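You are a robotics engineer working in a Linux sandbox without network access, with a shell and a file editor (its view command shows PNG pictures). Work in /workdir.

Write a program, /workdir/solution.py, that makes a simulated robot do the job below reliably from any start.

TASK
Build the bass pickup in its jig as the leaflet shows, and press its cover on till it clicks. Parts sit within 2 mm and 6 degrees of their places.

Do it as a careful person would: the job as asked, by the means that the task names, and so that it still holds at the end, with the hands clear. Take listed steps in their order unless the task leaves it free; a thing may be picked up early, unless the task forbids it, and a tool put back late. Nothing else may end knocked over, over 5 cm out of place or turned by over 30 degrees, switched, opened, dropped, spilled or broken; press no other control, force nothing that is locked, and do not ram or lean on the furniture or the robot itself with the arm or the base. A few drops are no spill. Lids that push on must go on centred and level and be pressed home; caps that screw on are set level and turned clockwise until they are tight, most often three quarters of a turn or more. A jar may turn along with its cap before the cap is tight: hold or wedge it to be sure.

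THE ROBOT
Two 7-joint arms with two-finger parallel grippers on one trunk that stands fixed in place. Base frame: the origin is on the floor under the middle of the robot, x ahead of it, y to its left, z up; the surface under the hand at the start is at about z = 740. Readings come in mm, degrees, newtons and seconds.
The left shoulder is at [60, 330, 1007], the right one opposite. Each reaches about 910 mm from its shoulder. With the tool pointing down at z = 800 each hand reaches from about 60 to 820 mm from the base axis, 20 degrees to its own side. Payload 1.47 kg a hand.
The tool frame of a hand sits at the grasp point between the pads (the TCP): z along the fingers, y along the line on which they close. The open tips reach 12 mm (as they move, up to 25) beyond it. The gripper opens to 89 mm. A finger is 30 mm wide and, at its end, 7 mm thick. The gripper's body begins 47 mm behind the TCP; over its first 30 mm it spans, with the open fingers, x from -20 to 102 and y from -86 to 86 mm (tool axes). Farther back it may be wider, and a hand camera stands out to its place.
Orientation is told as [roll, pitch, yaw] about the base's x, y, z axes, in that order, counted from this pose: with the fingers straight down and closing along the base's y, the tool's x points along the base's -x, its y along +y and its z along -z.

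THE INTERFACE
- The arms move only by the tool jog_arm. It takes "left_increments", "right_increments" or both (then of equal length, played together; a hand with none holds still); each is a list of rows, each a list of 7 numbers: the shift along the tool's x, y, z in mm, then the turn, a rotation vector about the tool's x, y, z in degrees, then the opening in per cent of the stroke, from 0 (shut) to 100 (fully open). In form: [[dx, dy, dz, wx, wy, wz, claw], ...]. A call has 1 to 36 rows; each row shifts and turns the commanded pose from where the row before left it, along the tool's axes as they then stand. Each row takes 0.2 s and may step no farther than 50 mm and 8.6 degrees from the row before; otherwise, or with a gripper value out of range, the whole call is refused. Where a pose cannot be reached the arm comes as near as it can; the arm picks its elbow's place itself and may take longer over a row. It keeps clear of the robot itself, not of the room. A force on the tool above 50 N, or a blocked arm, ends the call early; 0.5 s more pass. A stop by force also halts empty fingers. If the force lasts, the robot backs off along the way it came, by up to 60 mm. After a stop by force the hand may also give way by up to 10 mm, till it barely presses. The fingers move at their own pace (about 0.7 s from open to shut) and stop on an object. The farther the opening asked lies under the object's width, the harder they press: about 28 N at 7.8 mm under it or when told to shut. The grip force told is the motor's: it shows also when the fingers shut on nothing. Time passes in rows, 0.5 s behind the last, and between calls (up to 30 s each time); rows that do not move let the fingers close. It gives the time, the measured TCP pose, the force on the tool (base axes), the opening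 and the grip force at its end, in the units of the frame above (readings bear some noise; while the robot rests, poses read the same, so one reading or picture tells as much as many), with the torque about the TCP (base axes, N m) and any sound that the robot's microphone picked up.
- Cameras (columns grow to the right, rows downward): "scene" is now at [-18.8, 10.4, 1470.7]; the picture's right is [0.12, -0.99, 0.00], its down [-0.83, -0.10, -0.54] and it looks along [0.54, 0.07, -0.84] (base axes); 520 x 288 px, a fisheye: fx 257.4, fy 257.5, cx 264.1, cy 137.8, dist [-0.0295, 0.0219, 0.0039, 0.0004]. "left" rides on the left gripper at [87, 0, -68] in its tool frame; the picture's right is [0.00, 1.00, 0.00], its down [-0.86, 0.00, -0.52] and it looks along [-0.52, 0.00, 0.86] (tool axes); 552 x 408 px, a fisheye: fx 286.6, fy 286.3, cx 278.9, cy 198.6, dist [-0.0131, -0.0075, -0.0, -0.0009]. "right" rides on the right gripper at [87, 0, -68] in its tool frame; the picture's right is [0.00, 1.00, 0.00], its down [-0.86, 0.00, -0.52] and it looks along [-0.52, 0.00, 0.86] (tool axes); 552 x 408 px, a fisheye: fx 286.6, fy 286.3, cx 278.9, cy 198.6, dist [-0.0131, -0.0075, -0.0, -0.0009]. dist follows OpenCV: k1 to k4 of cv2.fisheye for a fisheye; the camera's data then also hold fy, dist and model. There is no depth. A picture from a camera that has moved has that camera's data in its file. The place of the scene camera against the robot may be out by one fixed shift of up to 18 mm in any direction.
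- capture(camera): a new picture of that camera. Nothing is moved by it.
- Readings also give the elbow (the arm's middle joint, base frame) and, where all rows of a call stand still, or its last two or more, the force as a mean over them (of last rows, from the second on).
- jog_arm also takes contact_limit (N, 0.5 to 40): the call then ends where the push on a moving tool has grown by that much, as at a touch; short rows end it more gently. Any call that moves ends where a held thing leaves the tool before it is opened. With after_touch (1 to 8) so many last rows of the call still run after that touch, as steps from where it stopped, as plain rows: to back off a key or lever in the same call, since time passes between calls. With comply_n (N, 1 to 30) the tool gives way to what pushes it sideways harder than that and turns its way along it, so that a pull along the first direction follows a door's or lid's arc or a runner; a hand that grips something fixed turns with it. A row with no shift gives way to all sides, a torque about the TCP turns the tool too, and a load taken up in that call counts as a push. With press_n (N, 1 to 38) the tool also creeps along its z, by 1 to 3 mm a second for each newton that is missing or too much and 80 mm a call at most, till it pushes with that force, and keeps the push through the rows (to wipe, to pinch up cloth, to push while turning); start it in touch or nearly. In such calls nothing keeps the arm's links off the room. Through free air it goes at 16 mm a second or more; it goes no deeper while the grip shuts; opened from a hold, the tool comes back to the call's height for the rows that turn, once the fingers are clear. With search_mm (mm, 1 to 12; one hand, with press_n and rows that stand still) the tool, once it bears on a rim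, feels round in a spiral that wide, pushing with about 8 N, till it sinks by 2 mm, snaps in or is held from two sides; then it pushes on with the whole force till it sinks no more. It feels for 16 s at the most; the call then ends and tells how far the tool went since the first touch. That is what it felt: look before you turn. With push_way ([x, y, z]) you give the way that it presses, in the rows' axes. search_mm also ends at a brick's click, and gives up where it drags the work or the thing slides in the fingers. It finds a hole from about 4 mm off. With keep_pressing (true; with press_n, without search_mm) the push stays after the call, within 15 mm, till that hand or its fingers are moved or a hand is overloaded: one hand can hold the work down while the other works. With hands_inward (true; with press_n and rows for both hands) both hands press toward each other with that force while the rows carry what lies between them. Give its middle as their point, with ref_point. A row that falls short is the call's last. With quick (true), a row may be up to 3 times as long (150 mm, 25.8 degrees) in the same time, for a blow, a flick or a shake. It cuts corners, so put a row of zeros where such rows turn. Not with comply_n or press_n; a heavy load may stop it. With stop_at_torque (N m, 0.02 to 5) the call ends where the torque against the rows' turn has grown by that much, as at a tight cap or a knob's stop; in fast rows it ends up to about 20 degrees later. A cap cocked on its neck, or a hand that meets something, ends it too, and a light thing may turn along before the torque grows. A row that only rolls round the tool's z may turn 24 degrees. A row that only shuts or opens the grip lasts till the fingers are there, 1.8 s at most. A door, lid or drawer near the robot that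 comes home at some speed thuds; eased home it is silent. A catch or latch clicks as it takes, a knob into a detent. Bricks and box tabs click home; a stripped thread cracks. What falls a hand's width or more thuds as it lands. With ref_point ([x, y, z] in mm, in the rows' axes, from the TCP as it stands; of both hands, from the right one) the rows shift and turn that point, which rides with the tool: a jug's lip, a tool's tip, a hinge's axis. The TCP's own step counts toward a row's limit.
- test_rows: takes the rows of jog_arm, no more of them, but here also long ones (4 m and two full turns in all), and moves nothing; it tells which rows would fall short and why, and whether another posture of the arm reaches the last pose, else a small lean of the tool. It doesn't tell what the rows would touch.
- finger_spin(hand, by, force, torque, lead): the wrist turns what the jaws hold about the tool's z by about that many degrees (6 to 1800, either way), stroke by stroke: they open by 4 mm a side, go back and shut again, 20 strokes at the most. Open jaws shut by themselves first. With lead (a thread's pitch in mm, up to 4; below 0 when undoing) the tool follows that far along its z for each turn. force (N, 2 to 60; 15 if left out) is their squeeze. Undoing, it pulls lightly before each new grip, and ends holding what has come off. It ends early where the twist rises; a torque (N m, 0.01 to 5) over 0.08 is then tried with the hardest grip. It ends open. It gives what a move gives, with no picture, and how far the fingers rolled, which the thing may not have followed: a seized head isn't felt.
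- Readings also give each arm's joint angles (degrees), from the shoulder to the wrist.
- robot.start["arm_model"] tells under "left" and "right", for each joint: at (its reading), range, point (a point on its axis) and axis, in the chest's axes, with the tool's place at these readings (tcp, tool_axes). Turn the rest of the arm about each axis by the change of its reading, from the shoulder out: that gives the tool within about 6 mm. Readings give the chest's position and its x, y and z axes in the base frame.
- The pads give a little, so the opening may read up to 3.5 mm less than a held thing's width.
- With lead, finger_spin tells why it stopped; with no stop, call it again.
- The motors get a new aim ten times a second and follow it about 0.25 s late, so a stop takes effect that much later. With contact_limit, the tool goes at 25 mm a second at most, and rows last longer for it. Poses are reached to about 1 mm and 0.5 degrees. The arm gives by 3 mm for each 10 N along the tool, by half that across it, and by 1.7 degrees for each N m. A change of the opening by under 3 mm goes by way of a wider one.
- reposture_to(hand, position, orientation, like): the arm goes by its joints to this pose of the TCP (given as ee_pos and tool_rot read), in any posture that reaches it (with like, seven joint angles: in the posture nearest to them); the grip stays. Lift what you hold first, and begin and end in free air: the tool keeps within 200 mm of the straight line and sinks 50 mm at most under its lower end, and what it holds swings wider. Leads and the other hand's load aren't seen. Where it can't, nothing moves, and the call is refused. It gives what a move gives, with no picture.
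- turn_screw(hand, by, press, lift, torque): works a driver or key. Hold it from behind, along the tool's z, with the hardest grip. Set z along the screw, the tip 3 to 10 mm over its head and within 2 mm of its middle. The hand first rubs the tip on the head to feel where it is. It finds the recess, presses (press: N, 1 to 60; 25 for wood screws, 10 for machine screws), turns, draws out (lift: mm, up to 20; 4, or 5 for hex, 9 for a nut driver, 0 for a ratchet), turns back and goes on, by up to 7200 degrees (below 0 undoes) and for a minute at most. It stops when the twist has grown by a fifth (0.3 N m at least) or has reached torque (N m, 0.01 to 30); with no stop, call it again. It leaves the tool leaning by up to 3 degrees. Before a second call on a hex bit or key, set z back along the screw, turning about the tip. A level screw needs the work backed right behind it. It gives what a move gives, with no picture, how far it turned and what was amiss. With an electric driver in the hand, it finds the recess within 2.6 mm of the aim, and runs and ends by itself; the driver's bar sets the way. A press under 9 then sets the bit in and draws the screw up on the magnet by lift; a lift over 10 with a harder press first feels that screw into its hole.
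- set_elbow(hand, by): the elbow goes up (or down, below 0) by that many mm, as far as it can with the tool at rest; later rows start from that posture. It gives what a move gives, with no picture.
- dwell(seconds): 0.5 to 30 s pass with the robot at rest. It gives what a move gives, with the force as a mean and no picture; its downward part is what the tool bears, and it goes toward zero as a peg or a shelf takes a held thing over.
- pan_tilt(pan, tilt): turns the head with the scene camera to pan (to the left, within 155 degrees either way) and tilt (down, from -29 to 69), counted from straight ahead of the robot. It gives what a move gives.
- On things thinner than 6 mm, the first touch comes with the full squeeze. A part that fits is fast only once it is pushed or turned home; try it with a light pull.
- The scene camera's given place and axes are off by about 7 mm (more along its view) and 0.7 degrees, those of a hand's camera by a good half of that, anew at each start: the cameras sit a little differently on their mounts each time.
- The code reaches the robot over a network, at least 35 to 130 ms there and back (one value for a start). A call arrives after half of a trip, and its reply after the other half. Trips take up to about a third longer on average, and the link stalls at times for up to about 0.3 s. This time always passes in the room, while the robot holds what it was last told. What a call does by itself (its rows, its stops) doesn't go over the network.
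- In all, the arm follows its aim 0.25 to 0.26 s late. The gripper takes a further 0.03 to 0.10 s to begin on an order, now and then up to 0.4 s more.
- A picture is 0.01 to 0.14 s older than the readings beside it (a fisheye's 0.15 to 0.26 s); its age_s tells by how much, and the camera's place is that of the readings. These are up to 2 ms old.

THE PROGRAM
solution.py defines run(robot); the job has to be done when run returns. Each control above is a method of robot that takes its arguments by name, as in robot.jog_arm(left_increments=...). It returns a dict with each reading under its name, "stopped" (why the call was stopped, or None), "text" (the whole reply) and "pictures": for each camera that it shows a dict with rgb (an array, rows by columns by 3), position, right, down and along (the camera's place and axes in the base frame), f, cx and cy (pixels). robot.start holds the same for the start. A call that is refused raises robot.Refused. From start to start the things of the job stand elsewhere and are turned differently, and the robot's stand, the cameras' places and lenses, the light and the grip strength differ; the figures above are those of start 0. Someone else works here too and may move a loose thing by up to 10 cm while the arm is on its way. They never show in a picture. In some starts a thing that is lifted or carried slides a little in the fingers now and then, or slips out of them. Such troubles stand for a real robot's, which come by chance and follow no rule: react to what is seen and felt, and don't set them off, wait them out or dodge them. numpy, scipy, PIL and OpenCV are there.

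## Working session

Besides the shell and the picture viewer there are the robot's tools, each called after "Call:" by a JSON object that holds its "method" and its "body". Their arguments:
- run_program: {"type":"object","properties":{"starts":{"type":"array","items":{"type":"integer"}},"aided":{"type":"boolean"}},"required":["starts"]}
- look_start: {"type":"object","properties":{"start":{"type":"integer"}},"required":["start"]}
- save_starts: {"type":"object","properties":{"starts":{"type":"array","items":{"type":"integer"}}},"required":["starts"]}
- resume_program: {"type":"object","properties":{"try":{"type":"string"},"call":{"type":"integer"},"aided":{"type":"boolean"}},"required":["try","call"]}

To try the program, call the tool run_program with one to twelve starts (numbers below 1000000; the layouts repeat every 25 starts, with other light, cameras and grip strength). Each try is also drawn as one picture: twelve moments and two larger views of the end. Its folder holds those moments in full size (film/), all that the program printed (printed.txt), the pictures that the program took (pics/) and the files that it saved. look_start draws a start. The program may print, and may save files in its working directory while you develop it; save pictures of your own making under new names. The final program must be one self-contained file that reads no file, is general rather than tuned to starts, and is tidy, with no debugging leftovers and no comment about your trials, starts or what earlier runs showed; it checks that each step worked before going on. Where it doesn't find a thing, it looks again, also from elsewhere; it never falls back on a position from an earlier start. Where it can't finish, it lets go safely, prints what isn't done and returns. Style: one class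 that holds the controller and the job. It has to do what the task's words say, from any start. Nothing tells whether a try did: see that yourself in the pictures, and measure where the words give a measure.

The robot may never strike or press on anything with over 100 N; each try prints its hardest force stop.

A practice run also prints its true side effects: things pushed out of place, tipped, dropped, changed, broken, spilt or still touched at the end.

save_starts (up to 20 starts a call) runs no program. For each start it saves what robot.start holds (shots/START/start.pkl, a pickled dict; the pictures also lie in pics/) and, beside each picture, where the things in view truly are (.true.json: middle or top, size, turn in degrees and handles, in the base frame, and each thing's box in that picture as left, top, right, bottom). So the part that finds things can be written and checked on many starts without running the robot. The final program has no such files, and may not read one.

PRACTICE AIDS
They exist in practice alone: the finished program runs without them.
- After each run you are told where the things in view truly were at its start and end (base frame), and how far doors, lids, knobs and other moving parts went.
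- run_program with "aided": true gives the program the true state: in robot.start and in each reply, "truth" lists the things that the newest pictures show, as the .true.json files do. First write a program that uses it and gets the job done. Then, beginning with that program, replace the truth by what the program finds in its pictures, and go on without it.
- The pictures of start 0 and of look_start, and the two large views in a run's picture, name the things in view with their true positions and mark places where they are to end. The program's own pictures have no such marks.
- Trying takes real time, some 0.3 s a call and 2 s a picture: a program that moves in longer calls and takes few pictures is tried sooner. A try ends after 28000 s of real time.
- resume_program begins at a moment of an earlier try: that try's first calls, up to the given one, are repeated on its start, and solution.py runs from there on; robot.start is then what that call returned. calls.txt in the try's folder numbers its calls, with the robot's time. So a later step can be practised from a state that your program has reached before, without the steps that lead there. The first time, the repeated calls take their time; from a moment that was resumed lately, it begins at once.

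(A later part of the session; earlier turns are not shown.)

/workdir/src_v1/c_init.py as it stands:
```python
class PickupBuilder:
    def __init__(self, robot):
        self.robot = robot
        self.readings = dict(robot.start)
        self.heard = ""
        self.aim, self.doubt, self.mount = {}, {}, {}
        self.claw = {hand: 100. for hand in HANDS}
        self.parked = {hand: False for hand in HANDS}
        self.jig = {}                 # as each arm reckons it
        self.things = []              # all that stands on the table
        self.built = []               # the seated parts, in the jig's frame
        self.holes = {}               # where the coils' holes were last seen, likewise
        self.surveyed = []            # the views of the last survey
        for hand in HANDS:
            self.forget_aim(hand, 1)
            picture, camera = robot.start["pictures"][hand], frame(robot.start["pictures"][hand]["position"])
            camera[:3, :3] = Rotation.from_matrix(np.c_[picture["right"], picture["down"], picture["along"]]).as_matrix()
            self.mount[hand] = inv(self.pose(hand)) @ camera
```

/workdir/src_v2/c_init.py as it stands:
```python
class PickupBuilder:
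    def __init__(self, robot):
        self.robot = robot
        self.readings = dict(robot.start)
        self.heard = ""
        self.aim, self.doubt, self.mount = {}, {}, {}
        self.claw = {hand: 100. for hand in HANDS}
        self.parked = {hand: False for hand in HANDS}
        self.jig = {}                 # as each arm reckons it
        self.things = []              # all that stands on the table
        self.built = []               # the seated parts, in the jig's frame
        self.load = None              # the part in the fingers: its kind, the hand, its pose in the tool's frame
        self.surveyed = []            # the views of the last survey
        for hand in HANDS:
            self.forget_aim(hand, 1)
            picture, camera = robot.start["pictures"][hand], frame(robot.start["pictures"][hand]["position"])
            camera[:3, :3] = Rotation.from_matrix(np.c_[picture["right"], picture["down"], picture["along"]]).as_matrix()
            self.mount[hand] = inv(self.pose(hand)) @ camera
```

```bash
cd /workdir; ls; ls src; wc -l src/*; cat mk.sh
```

```text
ba1.py
ba2.py
base.py
base2.py
built
cal310.pkl
cal321.pkl
crop.py
d1.py
d2.py
d3.py
d4.py
d5.py
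d6.py
d7.py
d8.py
data.py
e1.py
e2.py
e3.py
e4.py
e5.py
e6.py
e7.py
ed.py
ef.py
ex.py
fd.py
final_v1.py
final_v2.py
final_v3.py
fm.py
fm2.py
fp.py
g1.py
geo.py
gs.py
head.tmp
hp.py
keep.pkl
keep203.pkl
keep310
keep321
lay.py
layouts.json
lg.py
lg.sh
m1.py
m2.py
m3.py
m4.py
mc.py
mk.sh
mont.py
ox.py
pa.py
pics
pr.sh
rp.py
runs
se.py
sh.py
shots
sim.pkl
sim.py
sim1.txt
solution.py
src
src_v1
src_v2
src_v3
src_v4
src_v5
src_v6
src_v7
src_v8
st.py
start0
t.py
t10.py
t11.py
t12.py
t2.py
t3.py
t4.py
t5.py
t6.py
t7.py
t8.py
t9.py
uw.py
v
vt.py
a_head.py
b_shapes.py
c_init.py
c_motion.py
d_vision.py
dev_bar.py
dev_base.py
dev_collect.py
dev_drop.py
dev_expo.py
dev_fault.py
dev_init.py
dev_lean.py
dev_post.py
dev_run.py
dev_top.py
e_plan.py
f_job.py
final.py
   111 src/a_head.py
   215 src/b_shapes.py
    24 src/c_init.py
   192 src/c_motion.py
   261 src/d_vision.py
    99 src/dev_bar.py
    75 src/dev_base.py
    33 src/dev_collect.py
    34 src/dev_drop.py
    13 src/dev_expo.py
    19 src/dev_fault.py
    13 src/dev_init.py
    26 src/dev_lean.py
    34 src/dev_post.py
    94 src/dev_run.py
    23 src/dev_top.py
   225 src/e_plan.py
   415 src/f_job.py
     4 src/final.py
  1910 total
#!/bin/bash
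# ./mk.sh tail...   or  ./mk.sh drop "WHICH={0:1};STOP=1;ROWS=(4,28);SEED=0"
cd /workdir; cat src/a_head.py src/b_shapes.py src/c_init.py src/c_motion.py src/d_vision.py src/e_plan.py src/f_job.py > solution.py
if [ "$1" = drop ]; then cat src/dev_run.py src/dev_drop.py >> solution.py; echo "$2" >> solution.py; else cat src/${1:-dev_run}.py >> solution.py; fi
python3 -c "import solution" && wc -l solution.py
```

```bash
cd /workdir; cat src/f_job.py
```

```text
    # ------------------------------------------------------------------ handling

    def come_over(self, hand, item, pose, opening):
        """Brings the tool over a pose at a thing, looking on the way whether that is still there."""
        def corrected(pose):
            before = item.pose
            if not self.still_there(self.look(hand), item):
                raise Setback(f"the {item.kind} is no longer where it was")
            return level(item.pose) @ inv(level(before)) @ pose

        top = max(self.table(hand) + 32, corners_of(item)[:, 2].max() + 7)
        self.lost = item.pose
        self.travel(hand, lifted(pose, TRAVEL_Z - pose[2, 3]), STROKE)
        pose = corrected(pose)
        self.set_fingers(hand, opening)
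        self.travel(hand, lifted(pose, top - self.lowest(pose, opening)))
        return corrected(pose)

    def take(self, plan):
        """Grips a part and lifts it."""
        item, hand, width = plan.item, plan.hand, grip_width(plan.item.kind, plan.held)
        grasp = self.come_over(hand, item, plan.pose, width + plan.margin)
        if self.clearance(grasp, width + plan.margin, self.obstacles(item)) < 0:
            raise Setback(f"there is no room for the fingers at the {item.kind}")
        self.go(hand, lifted(grasp, self.aim[hand][2, 3] - grasp[2, 3] - 4), step=3)
        touched = self.feel(hand, grasp, step=1.5)
        short = self.pose(hand)[2, 3] - grasp[2, 3]
        if touched or short > .8 and self.feel(hand, raised(grasp, -.7 * short)):
            if self.pose(hand)[2, 3] > grasp[2, 3] + (2.5 if item.astray else 1.2):
                raise Setback(f"the fingers met something beside the {item.kind}")
            self.move(hand, raised(self.aim[hand], .5), rest=0)
        self.set_fingers(hand, 0)
        if not width - 4.5 < self.opening(hand) < width + 1.5:
            self.set_fingers(hand, max(width, self.opening(hand)) + 6)
            raise Setback(f"the fingers missed the {item.kind}")
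        held = inv(self.pose(hand)) @ grasp @ plan.held
        held[1, 3] = plan.held[1, 3]
        self.things = [other for other in self.things if other is not item]
        self.load = Record(kind=item.kind, hand=hand, pose=held, origin=self.pose(hand) @ held)
        self.go(hand, raised(self.aim[hand], 6), step=2, rest=0)

    def see_load(self):
        """Looks how the part lies in the fingers, where it can slide and swivel between the pads."""
        load, view = self.load, self.look(self.load.hand)
        pinch, expected = frame((0, 0, fingertip(self.opening(load.hand)) - 3)), view.tool @ load.pose
        if load.kind == "pole":
            guesses, spread = [raised(expected, -dz) for dz in (0, 3, 6)], (1, 1, 1.2, 1, 1, .5)
        else:
            guesses = [view.tool @ pinch @ frame((x, 0, z), pitch=swivel) @ inv(pinch) @ load.pose
                       for x, z, swivel in product((0, -4, 4, -8, 8), (0, 3, 6), (0, -7, 7, -15, 15))]
            spread = 1.5, .3, .8, 1, 3, .5
        best = 0, None
        for guess in guesses:
            pose, match = self.fit([view], HELD[load.kind], guess, spread)
            if match > best[0] + .1:
                best = match, pose
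            if match > .65:
                break
        match, pose = best
        if match < .5:
            raise Setback(f"the {load.kind} does not show in the fingers")
        if load.kind == "pole":
            # Its distance from the camera does not show, so a larger shift is taken for a slide downward.
            ray = pose[:3, 3] - self.camera(view)[:3, 3]
            ray /= norm(ray[:2])
            away = (pose - expected)[:2, 3] @ ray[:2]
            pose = shifted(pose, ray * (np.clip(away, -.6, .6) - away))
        load.pose = inv(view.tool) @ pose

    def let_go(self):
        hand, width = self.load.hand, grip_width(self.load.kind, self.load.pose)
        self.set_fingers(hand, width + 6)
        self.load = None
        self.go(hand, lifted(self.aim[hand], 12), step=3, rest=0)

    def free_spot(self, seat, rest):
        """Where the held part may go on the table, rest telling how it meets it: the thing and the tool pose there.

        It must have room, and lie so that it can go on from there; failing that it goes back where it was.
        """
        load, hand, others = self.load, self.load.hand, points_of(self.things)
        spots = sorted(product(*map(range, *WORK_AREA, (20, 15))),
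                       key=lambda spot: 2 * abs(spot[0] + 125) + abs(self.jig[hand][1, 3] + spot[1]))
        yaws = [0] if load.kind == "pole" else (90, 45, 135, 0, 180, 68, 112, 22, 158)
        for (gap, most), (x, y), yaw in product(((35, 12), (25, 12), (12, 20), (7, 50))[load.kind not in ON_EDGE:],
                                                spots, yaws):
            item = thing(load.kind, frame(self.jig[hand][:3, 3] + (x, y, -JIG_FLOOR), yaw), "fallen" in load.kind)
            if self.room(item, others) > gap and self.bare(item):
                pose = self.stance_at(hand, thing(item.kind, item.pose @ rest), load.pose, self.obstacles(item))[1]
                plan = pose is not None and self.plan(item, seat, most)
                if plan and (plan.direct or load.kind in ON_EDGE):
                    return item, pose
        return thing(load.kind, load.origin, True), load.origin @ inv(load.pose)

    def put_down(self, seat):
        """Sets the held part on the table. One that stood on its edge is set down aslant, so that it sinks flat."""
        load, hand = self.load, self.load.hand
        aslant = load.kind in ON_EDGE and grip_width(load.kind, load.pose) < 60
        item, pose = self.free_spot(seat, ASLANT if aslant else np.eye(4))
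        self.travel(hand, lifted(pose, 14))
        if self.feel(hand, lifted(pose, -5), 2):
            self.move(hand, raised(self.aim[hand], .3), rest=0)
        self.let_go()
        if "fallen" in load.kind:
            self.survey()
        else:
            self.things.append(item)

    def finger_on(self, item, goals):
        """The hand and the tool pose that slide a part, under the shut fingers, through some level poses, or None."""
        model, options = SHAPES[item.kind], []
        ways = [(pose - item.pose)[:3, 3] * (1, 1, 0) for pose in (item.pose, *goals)]
        others = [other for other in self.standing() if other is not item]
        obstacles = np.vstack([apply(item.pose, model.solid[model.solid[:, 2] > model.face + 5])] + [
            self.obstacles(thing(item.kind, shifted(item.pose, way)), others) - way for way in ways])
        asides = [aside for aside in (0, -5, 5, -8.5, 8.5) if abs(aside) < model.size[1] / 2 + 3.5]
        for lean, along, aside, hand in product((0, 10, 20, 28, 40, 50), (0, -.2, .2), asides, HANDS):
            cost = lean / 5 + abs(aside) ** 2 / 25 + 20 * abs(along)
            if all(cost + 1.5 < option[0] for option in options):
                spot, tip = (along * model.size[0], aside, 2), frame((13 * (lean > 0), 0, -fingertip(0)))
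                poses = [level(face_of(item)) @ tool(spot, turn, lean) @ tip for turn in range(0, 360, 15)]
                poses = [pose for pose in poses if all(self.in_reach(hand, shifted(pose, way)) for way in ways[::-2])]
                stance, pose = self.stance(hand, poses, 0, obstacles)
                options.append((cost + stance, hand, pose))
        _, hand, pose = min(options, key=first)
        return None if pose is None else (hand, pose)

    def slide(self, item, goals):
        """Slides a part through some level poses, or as far along them as a hand can. Returns that hand."""
        while not (finger := self.finger_on(item, goals)):
            goals = goals[:len(goals) // 2]
            if not goals:
                raise Setback(f"the {item.kind} is out of the fingers' reach")
        hand, pose = finger
        pose = self.come_over(hand, item, pose, 0)
        self.go(hand, raised(pose, 3 + tilt(item.pose) / 3), step=3)
        self.feel(hand, raised(pose, -9), 2)
        touch = inv(level(item.pose)) @ self.aim[hand]
        self.move(hand, rest=3, press_n=5)
        touch[2, 3] = self.aim[hand][2, 3] - item.pose[2, 3]
        self.move(hand, *[raised(goal, item.pose[2, 3] - goal[2, 3]) @ touch for goal in goals], step=2, press_n=5)
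        self.rise(hand)
        return hand

    def way_out(self, item, seat):
        """The poses through which a part that cannot be gripped is best slid to where it can."""
        flat = raised(level(item.pose), max(corners_of(item)[:, 2].min(), self.table("left")) - item.pose[2, 3])
        others, start = points_of([other for other in self.standing() if other is not item]), item.pose
        least = min(self.room(thing(item.kind, flat), others), 4) - .5
        low, high = WORK_AREA + (self.jig["left"] - flat)[:2, 3]
        stride, limit = (5, 16) if "pole" in item.kind else (10, 70)
        queue, seen, best = [(0, np.inf, [(0, 0)])], set(), (np.inf, [])
        while queue and queue[0][0] < limit:
            effort, before, path = heappop(queue)
            spot, item.pose = path[-1], shifted(flat, (*path[-1], 0))
            if spot in seen or not ((low.clip(max=0) <= spot) & (spot <= high.clip(min=0))).all():
                continue
            seen.add(spot)
            gap = self.room(item, others)
            if gap > least:
                plan = self.plan(item, seat, best[0] - effort)
                cost = plan.cost if plan else np.inf
                if effort + max(cost, before) < best[0]:          # the finger goes a step farther than the part must
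                    best, limit = (effort + max(cost, before), path), min(limit, effort + 8)
                for x, y in product((-1, 0, 1), repeat=2):
                    toil = np.hypot(x, y) * (.7 + 5 / np.clip(gap, 2, 20) + self.chance.random() * (self.tries > 3))
                    heappush(queue, (effort + toil, cost, path + [(spot[0] + stride * x, spot[1] + stride * y)]))
        item.pose = start
        return [shifted(flat, (*spot, 0)) for spot in best[1][1:]]

    def lanes(self, item):
        """The straight ways from a fallen pole to more open table: cost, a frame with x along the way, length."""
        others = points_of([other for other in self.standing() if other is not item])
        others = others[abs(others[:, 2] - item.pose[2, 3] - 21) < 18.5, :2]
        low, high = WORK_AREA + (self.jig["left"] - item.pose)[:2, 3]
        for yaw in range(0, 360, 15):
            lane, costs = frame(item.pose[:3, 3], heading(self.jig["left"][:3, 0]) + yaw), {}
            for length in range(5, 100, 5):
                way = length * lane[:2, 0]
                gap = norm(others - lane[:2, 3] - way, axis=1).min()
                if gap < 4 or (way < low.clip(max=-12)).any() or (way > high.clip(min=12)).any():
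                    break
                if length >= 20:
                    costs[length] = length / 10 + max(32 - gap, 0)
            if costs:
                yield min(costs.values()) + 2 * self.tries * self.chance.random(), lane, min(costs, key=costs.get)

    def sweep(self, item):
        """Pushes a fallen pole ahead of the shut fingers, as it would roll from under them. Tells whether it could."""
        best = np.inf, None, None, None
        for toil, lane, length in sorted(self.lanes(item), key=first):
            way = (length + 18) * lane[:3, 0]
            obstacles = self.obstacles(thing(item.kind, shifted(lane, way / 3)),
                                       [other for other in self.standing() if other is not item])
            obstacles = np.vstack([points_of([item])] + [obstacles - share * way for share in np.linspace(0, 1, 10)])
            for lean, turn, aside, hand in product((0, 20, 40), (90, 270, 0, 180), (0, -4, 4, -8, 8, -12, 12), HANDS):
                broad = turn % 180 and not lean
                cost = toil + lean / 5 + 4 * (not broad) + aside ** 2 / (50 if broad else 12)
                pose = lane @ tool((-30, aside, 2.5), turn, lean) @ frame((13 * (lean > 0), 0, -fingertip(0)))
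                if cost + 1.5 < best[0] and self.in_reach(hand, shifted(pose, way)):
                    best = min(best, (cost + self.stance(hand, [pose], 0, obstacles)[0], hand, pose, way), key=first)
        _, hand, pose, way = best
        if hand:
            self.come_over(hand, item, pose, 0)
            self.go(hand, lifted(pose, self.aim[hand][2, 3] - pose[2, 3] - 4), step=3)
            if not self.feel(hand, pose, step=1.5):
                self.feel(hand, shifted(pose, way), 4, 3)
                self.lost = shifted(item.pose, .7 * way)
            self.rise(hand)
        return bool(hand)

    def drag(self, item, seat):
        """Brings a part that cannot be gripped to where it can."""
        if item.kind != "fallen pole" or not self.sweep(item):
            goals = self.way_out(item, seat)
            if not goals:
                raise Setback(f"the {item.kind} cannot be slid to where it can be gripped")
            self.slide(item, goals[:10])
        self.survey()

    # ------------------------------------------------------------------ assembling

    def seat_of(self, kind, place):
        """A part's seat in the jig's frame, going by where the parts under it lie."""
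        if kind == "pole":
            coil = level(min(self.built[2:4], key=lambda coil: abs(coil.pose[1, 3] - place[1])).pose)
            return frame((*apply(coil, (place[0], 0, 0))[:2], place[2]))
        if self.built:
            plate = level(self.built[0].pose)
            return raised(plate, -plate[2, 3]) @ frame(place)
        return frame(place)

    def off_seat(self, item, seat):
        """How far a part's corners are beside their places, and over them; its pose is in the jig's frame."""
        corners = np.zeros((1, 3)) if item.kind == "pole" else SHAPES[item.kind].corners[::2]
        off = min((apply(inv(seat) @ item.pose @ frame(yaw=turn), corners) - corners for turn in (0, 180)), key=norm)
        return abs(off[:, :2]).max(), off[:, 2].max()

    def over_wood(self, hand, pose):
        """Shifts a tool pose so that the foot of the held pole shows against the jig's bare margin."""
        jig = self.jig[hand]
        eye, foot = (apply(inv(jig) @ pose, point) for point in (self.mount[hand][:3, 3], self.load.pose[:3, 3]))
        behind = foot + (foot - eye) * (3 - foot[2]) / (foot - eye)[2]
        spot = (63 * np.sign(apply(inv(jig), SHOULDER[hand])[0]), -8, 3)
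        return self.drawn_in(hand, shifted(pose, jig[:3, :3] @ (spot - behind)))

    def insert(self, seat):
        """Lowers the held part into its seat, feeling round for the way in, and lets it go."""
        load, hand, kind = self.load, self.load.hand, self.load.kind
        part, jig, width = PARTS[kind], self.jig[hand], SHAPES[kind].size[1]
        goal = self.seating(hand, kind, seat, load.pose, -.8)[1]
        if goal is not None:
            hover = raised(goal, part.entry + 10 - seat[2, 3]) @ inv(load.pose)
            self.travel(hand, self.over_wood(hand, raised(hover, 2)) if kind == "pole" else hover)
            self.see_load()
        if self.seating(hand, kind, seat, load.pose, -.8)[1] is None:
            raise Setback(f"the {kind} cannot be seated as it is held")
        pose = goal @ inv(load.pose)
        self.go(hand, raised(pose, part.entry + 10 - seat[2, 3]), step=15)
        end = max(-1, jig[2, 3] + part.floor - self.lowest(pose, width))
        height, reached, clicked = part.entry + 3 - seat[2, 3], {}, self.clicked
        for spot in FEELING + [None]:
            enough, spot = (part.sunk, spot) if spot else (part.caught, min(reached, key=reached.get))
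            aside = shifted(pose, jig[:3, :3] @ (*spot, 0))
            self.go(hand, raised(aside, height), step=2)
            touched = self.feel(hand, raised(aside, end))
            reached[spot] = (self.pose(hand) @ load.pose)[2, 3] - jig[2, 3]
            if touched:
                self.move(hand, raised(self.aim[hand], .5), rest=0)
            if reached[spot] < enough or not touched or (self.clicked and not clicked):
                return self.let_go()
            self.move(hand, raised(self.aim[hand], 2.5), step=1.5, rest=0)
            height = max(reached.values()) + 3 - seat[2, 3]
        raise Setback(f"the {kind} does not go into its seat")

    def push_home(self, item, seat):
        """Slides a part that has fallen on its seat, or beside it, the rest of the way."""
        goal = self.jig["left"] @ seat
        turn = wrap(heading(item.pose[:3, 0]) - heading(goal[:3, 0]) + 90) < 0
        goal = frame(goal[:3, 3], heading(item.pose[:3, 0])) if item.kind == "pole" else goal @ frame(yaw=180 * turn)
        hand = self.slide(item, [goal @ wiggle for wiggle in WIGGLE])
        self.things = [other for other in self.things if other is not item]
        return hand

    def inspect(self, hand, kind, seat):
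        """Looks, if need be from several sides, whether a part is seated; returns its pose in the jig's frame."""
        jig = self.jig[hand]
        spread = {"pole": (.3, .3, 3, .1, .1, .1), "bar": (2, 2, .1, .1, .1, 2)}.get(kind, (2,) * 6)
        self.rise(hand, jig[2, 3] + 65)
        self.set_fingers(hand, STROKE)
        for again in (False, True):
            views = self.look_round(jig @ seat, hand) if again else [self.look(hand)]
            pose, match = self.fit(views, SEATED[kind], jig @ seat, spread)
            item = thing(kind, inv(jig) @ pose)
            aside, over = self.off_seat(item, seat)
            shows = kind != "bar" or self.looks_like(views[0], thing(kind, pose))
            if shows and match > .45 and aside < 2.5 and over < (2.2 if kind == "pole" else 1.7):
                return item
        raise Setback(f"the {kind} does not sit in its seat")

    def check_baseplate(self, hand):
        """Work on the bar shifts the baseplate, so that counts as undone till it is seen to sit in its pocket."""
        self.built, self.todo = [], list(STEPS)
        self.built, self.todo = [self.inspect(hand, "baseplate", np.eye(4))], STEPS[1:]

    def press_cover(self):
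        """Presses on the cover to both sides of the poles, with rising force, till it clicks."""
        top, options = level(face_of(self.built[-1])), []
        for (hand, jig), lean in product(self.jig.items(), (0, 10, 20, 30)):
            tip = frame((13 * (lean > 0), 0, -fingertip(36)))
            poses = [jig @ top @ tool((0, 0, 0), turn, lean) @ tip for turn in (0, 180)]
            cost, pose = self.stance(hand, poses, 36, self.obstacles(thing("cover", jig), self.things))
            options.append((cost + lean + self.parked[hand], hand, pose))
        _, hand, pose = min(options, key=first)
        self.travel(hand, raised(pose, 6), 36)
        self.feel(hand, raised(pose, -3))
        for force in (6, 12, 20, 30):
            self.move(hand, rest=6, press_n=force, push_way=(-pose[2, :3]).tolist())
            if self.clicked:
                break
        self.rise(hand)
        if not self.clicked:
            raise Setback("the cover does not click")

    # ------------------------------------------------------------------ the job

    def choose(self, items, seat):
        """The plan for the part that is the easiest to take, or None."""
        best = None
        for plan in filter(None, (self.plan(item, seat) for item in sorted(items, key=lambda item: item.pose[0, 3]))):
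            best = plan if not best or plan.cost < best.cost else best
            if best.cost < 9:
                break
        return best

    def step(self):
        """Brings the next part into its seat, or at least to a better place on the table."""
        kind = self.todo[0][0]
        items = [item for item in self.things if kind in item.kind]
        items = [item for item in items if item.astray] or items
        if not items:
            raise Setback(f"the {kind} is not to be seen")
        steps, aside, over = [step for step in self.todo if step[0] == kind], np.inf, np.inf
        if items[0].astray and items[0].kind == kind:
            fallen = thing(kind, inv(self.jig["left"]) @ items[0].pose)
            steps.sort(key=lambda step: self.off_seat(fallen, self.seat_of(*step)))
            aside, over = self.off_seat(fallen, self.seat_of(*steps[0]))
        seat = self.seat_of(*steps[0])
        plan = self.choose(items, seat)
        if (aside < 2.5 and over < 2.2) or (aside < 25 and not plan and kind not in ("coil", "pole")):
            hand = self.push_home(items[0], seat)
        elif not plan:
            return self.drag(items[0], seat)
        else:
            self.take(plan)
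            if plan.held is RIGHTING:
                self.load.kind, self.load.pose = "pole", self.load.pose @ UPRIGHT
                self.park(plan.hand)
                self.put_down(seat)
                self.park(plan.hand)
                return self.survey()
            if not plan.direct:
                return self.put_down(seat)
            hand = plan.hand
            self.insert(seat)
            if kind == "bar":         # the fingers do not fit into its channel, so it may have caught on an end
                hand = self.push_home(thing(kind, self.jig["left"] @ seat, astray=True), seat)
        if kind == "bar":
            self.check_baseplate(hand)
        self.built.append(self.inspect(hand, kind, self.seat_of(*steps[0])))
        self.todo.remove(steps[0])
        self.tries = 0

    def free_hands(self):
        """Takes both arms aside, and puts down what is still held."""
        if self.load:
            hand = self.load.hand
            self.set_fingers(hand, 0)
            self.park(hand)
            if self.load:
                self.put_down(self.seat_of(*self.todo[0]))
        for hand in HANDS:
            self.park(hand)

    def build(self):
        """Works through the leaflet, looking over the table anew after each setback. Tells whether all is done."""
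        known, setbacks = False, 0
        while self.tries < PATIENCE and setbacks < 3 * PATIENCE:
            self.tries += 1
            try:
                if not known:
                    self.free_hands()
                if not self.jig:
                    self.find_jig()
                if not self.todo:
                    self.press_cover()
                    return True
                if not known:
                    self.survey()
                    known = True
                self.step()
            except Exception as trouble:
                print("Setback:", trouble)
                known, setbacks = False, setbacks + 1
        return False

    def run(self):
        done = self.build()
        for _ in range(3):
            with suppress(Exception):
                self.free_hands()
        if done:
            print("The pickup is built and its cover has clicked.")
        else:
            print("Not done:", *[f"seating the {kind}," for kind, _ in self.todo], "pressing the cover home.")
```

```bash
cd /workdir; cat src/a_head.py src/b_shapes.py src/c_init.py
```

```text
"""Builds the bass pickup in its jig: baseplate, ferrite bar, two coils, eight poles, cover.

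Lengths are in mm and angles in degrees. A pose is a 4 x 4 matrix. A part's own frame has its origin
in the middle of its underside, x along its length and z up; the jig's lies in the floor of its pocket.
"""
from contextlib import suppress
from heapq import heappop, heappush
from itertools import islice, product
from operator import itemgetter
from types import SimpleNamespace as Record

import cv2
import numpy as np
from numpy.linalg import inv, norm
from scipy.ndimage import gaussian_filter1d
from scipy.spatial.transform import Rotation

HANDS = ("left", "right")
SHOULDER = {"left": np.array([60., 330., 1007.]), "right": np.array([60., -330., 1007.])}
PARK = {"left": (380, 420, 1000), "right": (380, -420, 1000)}
PARK_JOINTS = (-16, -27, 0, 137, 0, 70, -16)
TABLE = 740.
TRAVEL_Z = 855.                       # the TCP crosses the table no lower than this
REACH = 640.                          # from the shoulder to the wrist
STROKE = 88.5
STANDING = (4, 4, .4, .1, .1, 3)      # how well a standing thing's rough pose is known
GRIPPER_BODY = list(product((-20, 102), (-86, 86), [-47]))
BENCH = 500.                          # the work lies no farther than this to either side of the jig
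WORK_AREA = np.array([(-180, -285), (120, 285)])      # round the jig: parts are moved about within it
# Views from all round a place: the camera's spot (x away from the shoulder), the tool's turn and its lean.
ROUND_VIEWS = [((25, 75, 135), 65, 0), ((-45, 10, 165), 80, 30), ((25, -75, 135), -65, 0), ((70, 0, 135), 0, 0)]
JIG_VIEWS = [((30, 0, 210), 0, 5), ROUND_VIEWS[0], ((-40, 0, 170), 0, 35), *ROUND_VIEWS[2:]]
PATIENCE = 12                         # tries at one part
SCATTER = np.diag([.5] * 3 + [np.radians(.2)] * 3) ** 2       # of the tool about its commanded pose
first = itemgetter(0)
Setback = RuntimeError                # a step did not work out: the hands are freed and it is begun anew


def frame(xyz=(0, 0, 0), yaw=0., pitch=0., roll=0.):
    pose = np.eye(4)
    if yaw or pitch or roll:
        pose[:3, :3] = Rotation.from_euler("xyz", [roll, pitch, yaw], degrees=True).as_matrix()
    pose[:3, 3] = xyz
    return pose


def tool(xyz, yaw, lean=0., roll=0.):
    """Tool pose as the readings tell it; a positive lean tips the fingers toward the camera's side."""
    return frame(xyz, yaw, lean, roll) @ np.diag([-1., 1., -1., 1.])


def twist(v):
    """The pose of a shift and a rotation vector (radians)."""
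    pose = np.eye(4)
    pose[:3, :3] = Rotation.from_rotvec(v[3:]).as_matrix()
    pose[:3, 3] = v[:3]
    return pose


def untwist(pose):
    return np.r_[pose[:3, 3], Rotation.from_matrix(pose[:3, :3]).as_rotvec()]


def shifted(pose, by):
    return frame(by) @ pose


def raised(pose, dz):
    return shifted(pose, (0, 0, dz))


def lifted(pose, dz):
    """A tool pose, raised by dz along the planes of its pads."""
    up = np.cross(np.cross(pose[:3, 1], (0, 0, 1)), pose[:3, 1])
    return shifted(pose, up * dz / up[2])


def apply(pose, points):
    return np.asarray(points) @ pose[:3, :3].T + pose[:3, 3]


def heading(v):
    return np.degrees(np.arctan2(v[1], v[0]))


def wrap(angle, period=360.):
    return (angle + period / 2) % period - period / 2


def level(pose):
    return frame(pose[:3, 3], heading(pose[:3, 0]))


def apart(a, b):
    """Level distance between two poses."""
    return norm(a[:2, 3] - b[:2, 3])


def tilt(pose):
    return np.degrees(np.arccos(np.clip(abs(pose[2, 2]), 0, 1)))


def passes(eye, points, box):
    """Which rays to some points (in the eye's frame) pass a box, given by two corners."""
    a, b = ((corner - eye[:3, 3]) / (points @ eye[:3, :3].T + 1e-9) for corner in np.array(box))
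    return np.minimum(a, b).max(-1) > np.minimum(np.maximum(a, b).min(-1), .99)


def fingertip(opening):
    """How far the fingertips reach beyond the TCP at an opening."""
    return np.sqrt(55 ** 2 - (opening / 2 - 9) ** 2) - 29.9
# An edge model has a row for each edge point: place, normal, tangent, the change of colour along the
# normal (brighter, bluer, less grey), and the range of the cosine between normal and viewer in which it shows.
ALWAYS, NEVER, OUTLINE, FLANK, NEAR, FRONT = (-2, 2), (0, 0), (-2, -.02), (-.13, .13), (-.02, 2), (.35, 2)
BRIGHTER, BLUER, TINTED = np.eye(3)
OFF_BAR = BRIGHTER + .6 * TINTED
COLOUR_AXES = np.array([[.35, .45, .2], [-1, 0, 1]])
BURNT = .93                           # from this much light on, a picture may not show all of it
GLARE = .5                            # a burnt-out patch spreads by this many pixels
POLE_GRID = [(x, y) for y in (11.5, -11.5) for x in (-28.5, -9.5, 9.5, 28.5)]


def line(a, b, normal, colour, shows=ALWAYS, spacing=2.5):
    length = norm(np.subtract(b, a))
    points = np.linspace(a, b, int(length / spacing) + 2)
    return np.c_[points, np.tile(np.r_[normal, np.subtract(b, a) / length, colour, shows], (len(points), 1))]


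def rectangle(length, width, z, colour, shows=ALWAYS, x=0., y=0., corner=2.):
    a, b = length / 2, width / 2
    return np.vstack([side for s in (-1, 1) for side in (
        line((x + corner - a, y + s * b, z), (x + a - corner, y + s * b, z), (0, s, 0), colour, shows),
        line((x + s * a, y + corner - b, z), (x + s * a, y + b - corner, z), (s, 0, 0), colour, shows, 1.5))])


def ring(x, y, z, radius, colour, shows=ALWAYS, count=16, arc=(0, 360)):
    angles = np.radians(np.interp(np.arange(count) + .5, (0, count), arc))
    normals = np.c_[np.cos(angles), np.sin(angles), 0 * angles]
    return np.c_[normals * radius + (x, y, z), normals, np.cross((0, 0, 1), normals),
                 np.tile(np.r_[colour, shows], (count, 1))]


def flanks(x, y, heights, radius, colour):
    edges = np.vstack([ring(x, y, z, radius, colour, FLANK, 24) for z in heights])
    edges[:, 6:9] = 0, 0, 1
    return edges


def shape(size, face, warmth, least, *edges, yaws=range(0, 180, 5), spread=STANDING):
    """A thing is sought at the given yaws by the edges at the height face, and must score at least least.

    warmth is how much warmer than the table's that face's colour is. Edges that never show mark obstacles.
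    """
    edges = np.vstack(edges)
    top = list(product(*[np.arange(5 - side / 2, side / 2 - 3, 5) for side in size[:2]], [face]))
    return Record(size=np.array(size), face=face, warmth=warmth, least=least, yaws=yaws, spread=spread,
                  corners=np.array(list(product((-.5, .5), (-.5, .5), (0, 1)))) * size,
                  solid=np.vstack([edges[:, :3], *top]), edges=edges[edges[:, -2] < edges[:, -1]])


COPPER, WOOD, CREAM, GREY, BLUE = 2.4, 2.15, 1.3, .83, 0.
CIRCLE = ring(0, 0, 0, 1, BLUER, count=24)[:, :2]
POSTS = list(product((-38.5, 38.5), (-11.5, 11.5)))
SHAPES = {
    "jig": shape(
        (150, 100, 3), 3, None, .45,
        rectangle(93.7, 49.5, 3, BRIGHTER),
        rectangle(72.2, 14, 3.3, -.6 * BRIGHTER - .8 * BLUER, y=-43.3),
        rectangle(149.7, 99.7, 2.5, BLUER, OUTLINE, y=-6.1, corner=7),
        rectangle(150, 100, 3, BLUER, NEVER, y=-6), yaws=range(-132, -47, 4), spread=(12, 12, 5, 1, 1, 8)),
    "leaflet": shape(
        (420, 0, 265), 0, None, .2,
        line((-207, 0, 0), (207, 0, 0), (0, -1, 0), BLUER - BRIGHTER, spacing=5),
        *[line((s * 210, 1, 2), (s * 210, 38, 82), (s, 0, 0), BLUER - BRIGHTER) for s in (-1, 1)],
        *[line((-215, .46 * z - 6, z), (215, .46 * z - 6, z), (0, -1, 0), BLUER, NEVER, 12) for z in range(0, 270, 15)],
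        yaws=range(-120, -59, 2), spread=(16, 16, .4, .4, .4, 12)),
    "holder": shape((150, 76, 14), 14, WOOD, .55, rectangle(149.5, 75.5, 14, BLUER, OUTLINE, corner=5)),
    "rest": shape(
        (96, 44, 14), 4, WOOD, .65,
        rectangle(95.7, 43.7, 4.5, BLUER, OUTLINE, corner=4),
        *[rectangle(7, 30, 14, BLUER, NEVER, x=x) for x in (-21, 21)]),
    "baseplate": shape(
        (92, 48, 21), 5, GREY, .38,
        *[ring(x, y, 5, 5.45, BRIGHTER, count=13, arc=np.sign(y) * np.array((-55, 235))) for x, y in POLE_GRID],
        *[line((x - 4, s * 6.1, 5), (x + 4, s * 6.1, 5), (0, s, 0), BRIGHTER) for x in (-19, 0, 19) for s in (-1, 1)],
        *[line((s * 34.8, -4, 5), (s * 34.8, 4, 5), (s, 0, 0), BRIGHTER, spacing=1.2) for s in (-1, 1)],
        *[line((-41, s * 23.4, 7.7), (41, s * 23.4, 7.7), (0, s, 0), BLUER, OUTLINE) for s in (-1, 1)],
        *[line((s * 45.7, -16, 5), (s * 45.7, 16, 5), (s, 0, 0), BLUER, OUTLINE) for s in (-1, 1)],
        *[flanks(x, y, range(9, 19, 2), 2.1, BLUER) for x, y in POSTS],
        *[ring(x, y, 21, 1.5, BLUER, NEVER, 4) for x, y in POSTS], rectangle(92, 48, 8, BLUER, NEVER)),
    "bar": shape(
        (68, 11, 6), 6, GREY, .45,
        rectangle(68, 11.2, 6, OFF_BAR, OUTLINE, corner=1.5), rectangle(68, 11.2, .3, OFF_BAR, NEAR, corner=1.5)),
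    "fallen bar": shape(
        (68, 6, 11), 11, GREY, .45,
        rectangle(68, 6.2, 11, OFF_BAR, OUTLINE, corner=1), rectangle(68, 6.2, .3, OFF_BAR, NEAR, corner=1)),
    "fallen coil": shape(
        (86, 13, 22), 22, COPPER, .45,
        *[line((-31, s * 4.7, z), (31, s * 4.7, z), (0, s, 0), -BRIGHTER, shows)
          for s in (-1, 1) for z, shows in ((21, OUTLINE), (22, NEAR))],
        *[line((32 * np.sign(x) + 10 * x, -3, 11 + 10 * z), (32 * np.sign(x) + 10 * x, 3, 11 + 10 * z), (x, 0, z),
               .5 * BLUER, FLANK, 1.5) for x, z in CIRCLE],
        rectangle(86, 13, 20, BLUER, NEVER)),
    "coil": shape(
        (86, 22, 13), 13, GREY, .36,
        *[ring(x, 0, 13, 5.05, BRIGHTER) for x, _ in POLE_GRID[:4]],
        *[ring(x, 0, 13, 2.1, BRIGHTER, count=8) for x in (-38.5, 38.5)],
        *[line((-31, s * 11, 13), (31, s * 11, 13), (0, s, 0), .6 * (BLUER + BRIGHTER), OUTLINE) for s in (-1, 1)],
        *[ring(s * 32, 0, 13, 11, .6 * (BLUER + BRIGHTER), OUTLINE, 12, (-90 * s, 180 - 90 * s)) for s in (-1, 1)]),
    "pole": shape(
        (9.5, 9.5, 24), 24, GREY, .5,
        ring(0, 0, 23.8, 3.75, -BRIGHTER, count=24), ring(0, 0, 23.5, 4.75, BRIGHTER, NEVER),
        flanks(0, 0, range(3, 18, 3), 4.8, BRIGHTER), ring(0, 0, .8, 4.7, BRIGHTER, FRONT, 24), yaws=[0]),
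    "fallen pole": shape(
        (24, 9.5, 9.5), 7, GREY, .5,
        rectangle(23, 4.6, 7, -BRIGHTER, corner=1), rectangle(24, 9.5, 5, BLUER, NEVER, corner=0),
        rectangle(24, 2, 9.5, BLUER, NEVER, corner=0)),
    "cover": shape(
        (97, 53, 20), 20, CREAM, .5,
        *[ring(x, y, 20, 5.25, BRIGHTER) for x, y in POLE_GRID],
        rectangle(97, 53, 19.7, -BRIGHTER, OUTLINE, corner=6), rectangle(97, 53, 20, BRIGHTER, NEVER)),
}
# The edges that show away from the table: in the fingers, and in the jig.
HELD = {kind: model.edges[(model.edges[:, -1] > 0) | (model.edges[:, 10] <= 0)] for kind, model in SHAPES.items()}
SEATED = dict(HELD, pole=ring(0, 0, 23.8, 3.75, -BRIGHTER, count=24))
HELD["pole"] = np.vstack([ring(0, 0, .8, 4.7, BRIGHTER, FRONT, 48), flanks(0, 0, range(2, 5), 4.75, BRIGHTER)])
HELD["bar"] = np.vstack([
    line((s * 34, -4, z), (s * 34, 4, z), (s, 0, 0), colour, shows, .8) for s in (-1, 1)
    for z, colour, shows in ((6, BRIGHTER, OUTLINE), (6, -BRIGHTER, FRONT), (.3, BRIGHTER, FRONT))])
SEATED["bar"] = np.vstack([rectangle(68, 11.2, 6, OFF_BAR, OUTLINE, corner=1.5),
                           rectangle(69, 12, 3, BRIGHTER, NEAR, corner=1.5)])
# The ways that a part may look from close by: a pole's top may mirror the dark gripper and its foot may be hidden.
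LOOKS = {kind: [model.edges, SEATED[kind]] for kind, model in SHAPES.items()}
LOOKS["pole"].insert(1, np.vstack([ring(0, 0, 23.5, 4.4, BLUER, count=24), SHAPES["pole"].edges[24:]]))
LOOKS["fallen pole"] = [np.vstack(
    [line((-10, 4.6 * y, 4.75 + 4.6 * z), (10, 4.6 * y, 4.75 + 4.6 * z), (0, y, z), colour, FLANK) for y, z in CIRCLE]
    + [line((s * 11.8, -2.5, 8.7), (s * 11.8, 2.5, 8.7), (s, 0, 0), .6 * (TINTED - BRIGHTER), spacing=1.2)
       for s in (-1, 1)]) for colour in (TINTED, .4 * TINTED - BRIGHTER)]
# The outlines by which a part that may lie anyhow is sought: a fallen pole gleams, or is bright on a coil.
HINTS = {kind: [edges] for kind, edges in SEATED.items()}
HINTS["fallen pole"].append(rectangle(24, 9.5, 5, .4 * TINTED - BRIGHTER, corner=1))
# How well the rough pose of a part that may lie anyhow is known.
ASTRAY = {kind: (4, 4, 8, .1, .1, 6) if "fallen" in kind else (4, 4, 8, 6, 6, 4) for kind in SHAPES}
ASTRAY.update({"pole": (3, 3, 8, .1, .1, .1), "bar": (4, 4, 8, .1, 6, 4), "fallen pole": (4, 4, 8, .1, 6, 6)})


def handling(tips, entry=0, caught=0, sunk=0, floor=0, shifts=(0, 9, -9, 18, -18), leans=(0, 8, 15, 22, 30),
             across=(0,), turns=(0, 180)):
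    """The fingertips grip tips over a part's underside: shifted off its middle, leaning, and across it at a yaw.

    Coming down into the jig it may first touch at the height entry; under caught it can no longer stray,
    and under sunk it is surely in. The fingers go no lower than floor. After any of turns it is the same.
    """
    return Record(tips=tips, entry=entry, caught=caught, sunk=sunk, floor=floor, shifts=shifts, leans=leans,
                  across=across, turns=[frame(yaw=turn) for turn in turns])


PARTS = {
    "baseplate": handling((3.2, 4.5), 3, 2.3, 1.6),
    "bar": handling((1.7,), 5, 5, 4.2, shifts=(0, 9, -9, 14, -14, 20, -20), across=(0, 90)),
    "coil": handling((6, 8.5), 21, 18.5, 17.5),
    "pole": handling((15, 17), 21, 17.5, 15, 27, (0, 5, -5, 9, -9, 12, -12), (0, 10, 20, 28, 40, 50),
                     turns=range(0, 360, 15)),
    "cover": handling((7, 10), 26, 7.5, 6.3),
    "fallen bar": handling((6.5,), shifts=(0, 9, -9, 14, -14, 20, -20), across=(0, 90)),
    "fallen coil": handling((10, 15)),
    "fallen pole": handling((1.5, 2.8), shifts=(0, 6, -6, 11.5, -11.5, 14.5, -14.5, 19, -19), leans=(0, 12, 24, 38),
                            across=(0, 90)),
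}
# A fallen pole is gripped near one end with the fingers leaning far over, and is then swung upright.
RIGHTING = inv(tool((5, 0, .3), 0, 63) @ frame((15, 0, -fingertip(9.5))))
UPRIGHT = frame((-12, 0, 4.75), pitch=90)
ON_EDGE = ("fallen bar", "fallen coil")
ASLANT = frame((0, 0, 5), roll=38)
# The leaflet's order, with each part's seat over the pocket's floor.
STEPS = ([("baseplate", (0, 0, 0)), ("bar", (0, 0, 2)), ("coil", (0, 11.5, 8)), ("coil", (0, -11.5, 8))]
         + [("pole", (x, y, 2)) for x, y in POLE_GRID] + [("cover", (0, 0, 5))])
JIG_FLOOR = 19.                       # over the table
# Where, in turn, a part is tried round its seat.
FEELING = [(0, 0), (0, 0)] + [(r * x, .7 * r * y) for r in (1, 2)
                              for x, y in ((1, 0), (-1, 0), (0, 1), (0, -1), (1, 1), (-1, -1), (1, -1), (-1, 1))]
# A part that is slid home is moved about its seat like this.
WIGGLE = [frame((x, y, 0), yaw) for x, y, yaw in (
    (0, 0, 0), (2.5, 0, 0), (-2.5, 0, 0), (0, 2, 0), (0, -2, 0),
    (0, 0, 4), (0, 0, -4), (2, 1, 0), (-2, -1, 0), (0, 0, 0))]


def thing(kind, pose, astray=False):
    return Record(kind=kind, pose=pose, astray=astray)


def unrolled(item):
    """A part's pose once it is turned about its length till it is level across."""
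    middle = frame((0, 0, SHAPES[item.kind].face / 2))
    pose = item.pose @ middle
    return frame(pose[:3, 3], heading(pose[:3, 0]), -np.degrees(np.arcsin(pose[2, 0]))) @ inv(middle)


def grip_width(kind, held):
    return SHAPES[kind].size[np.argmax(abs(held[1, :3]))]


def corners_of(item):
    return apply(item.pose, SHAPES[item.kind].corners)


def points_of(things):
    return np.vstack([apply(item.pose, SHAPES[item.kind].solid) for item in things])


def face_of(item):
    """The middle of a thing's upper face."""
    return item.pose @ frame((0, 0, SHAPES[item.kind].face))


def body(item):
    """The middle of a thing's footprint, and its size."""
    return item.pose @ frame((0, -6 * (item.kind == "jig"), 0)), SHAPES[item.kind].size


def beside(item, points):
    """How far points lie outside a thing's footprint."""
    pose, size = body(item)
    return (abs(apply(inv(pose), points)[..., :2]) - size[:2] / 2).max(-1)


class PickupBuilder:
    def __init__(self, robot):
        self.robot = robot
        self.readings = dict(robot.start)
        self.clicked = False          # whether the cover has been heard to snap on
        self.aim, self.doubt, self.mount = {}, {}, {}
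        self.claw = {hand: 100. for hand in HANDS}
        self.parked = {hand: False for hand in HANDS}
        self.jig = {}                 # as each arm reckons it
        self.things = []              # all that stands on the table
        self.todo = list(STEPS)
        self.built = []               # the seated parts, in the jig's frame
        self.load = None              # the part in the fingers: its kind, the hand, its pose in the tool's frame
        self.lost = np.eye(4)         # where a part was last reached for or held
        self.tries = 0                # at the present part
        self.chance = np.random.default_rng(0)
        self.surveyed = []            # the views of the last survey
        for hand in HANDS:
            self.forget_aim(hand, 1)
            picture = robot.start["pictures"][hand]
            camera, axes = frame(picture["position"]), np.c_[picture["right"], picture["down"], picture["along"]]
            camera[:3, :3] = Rotation.from_matrix(axes).as_matrix()
            self.mount[hand] = inv(self.pose(hand)) @ camera
```

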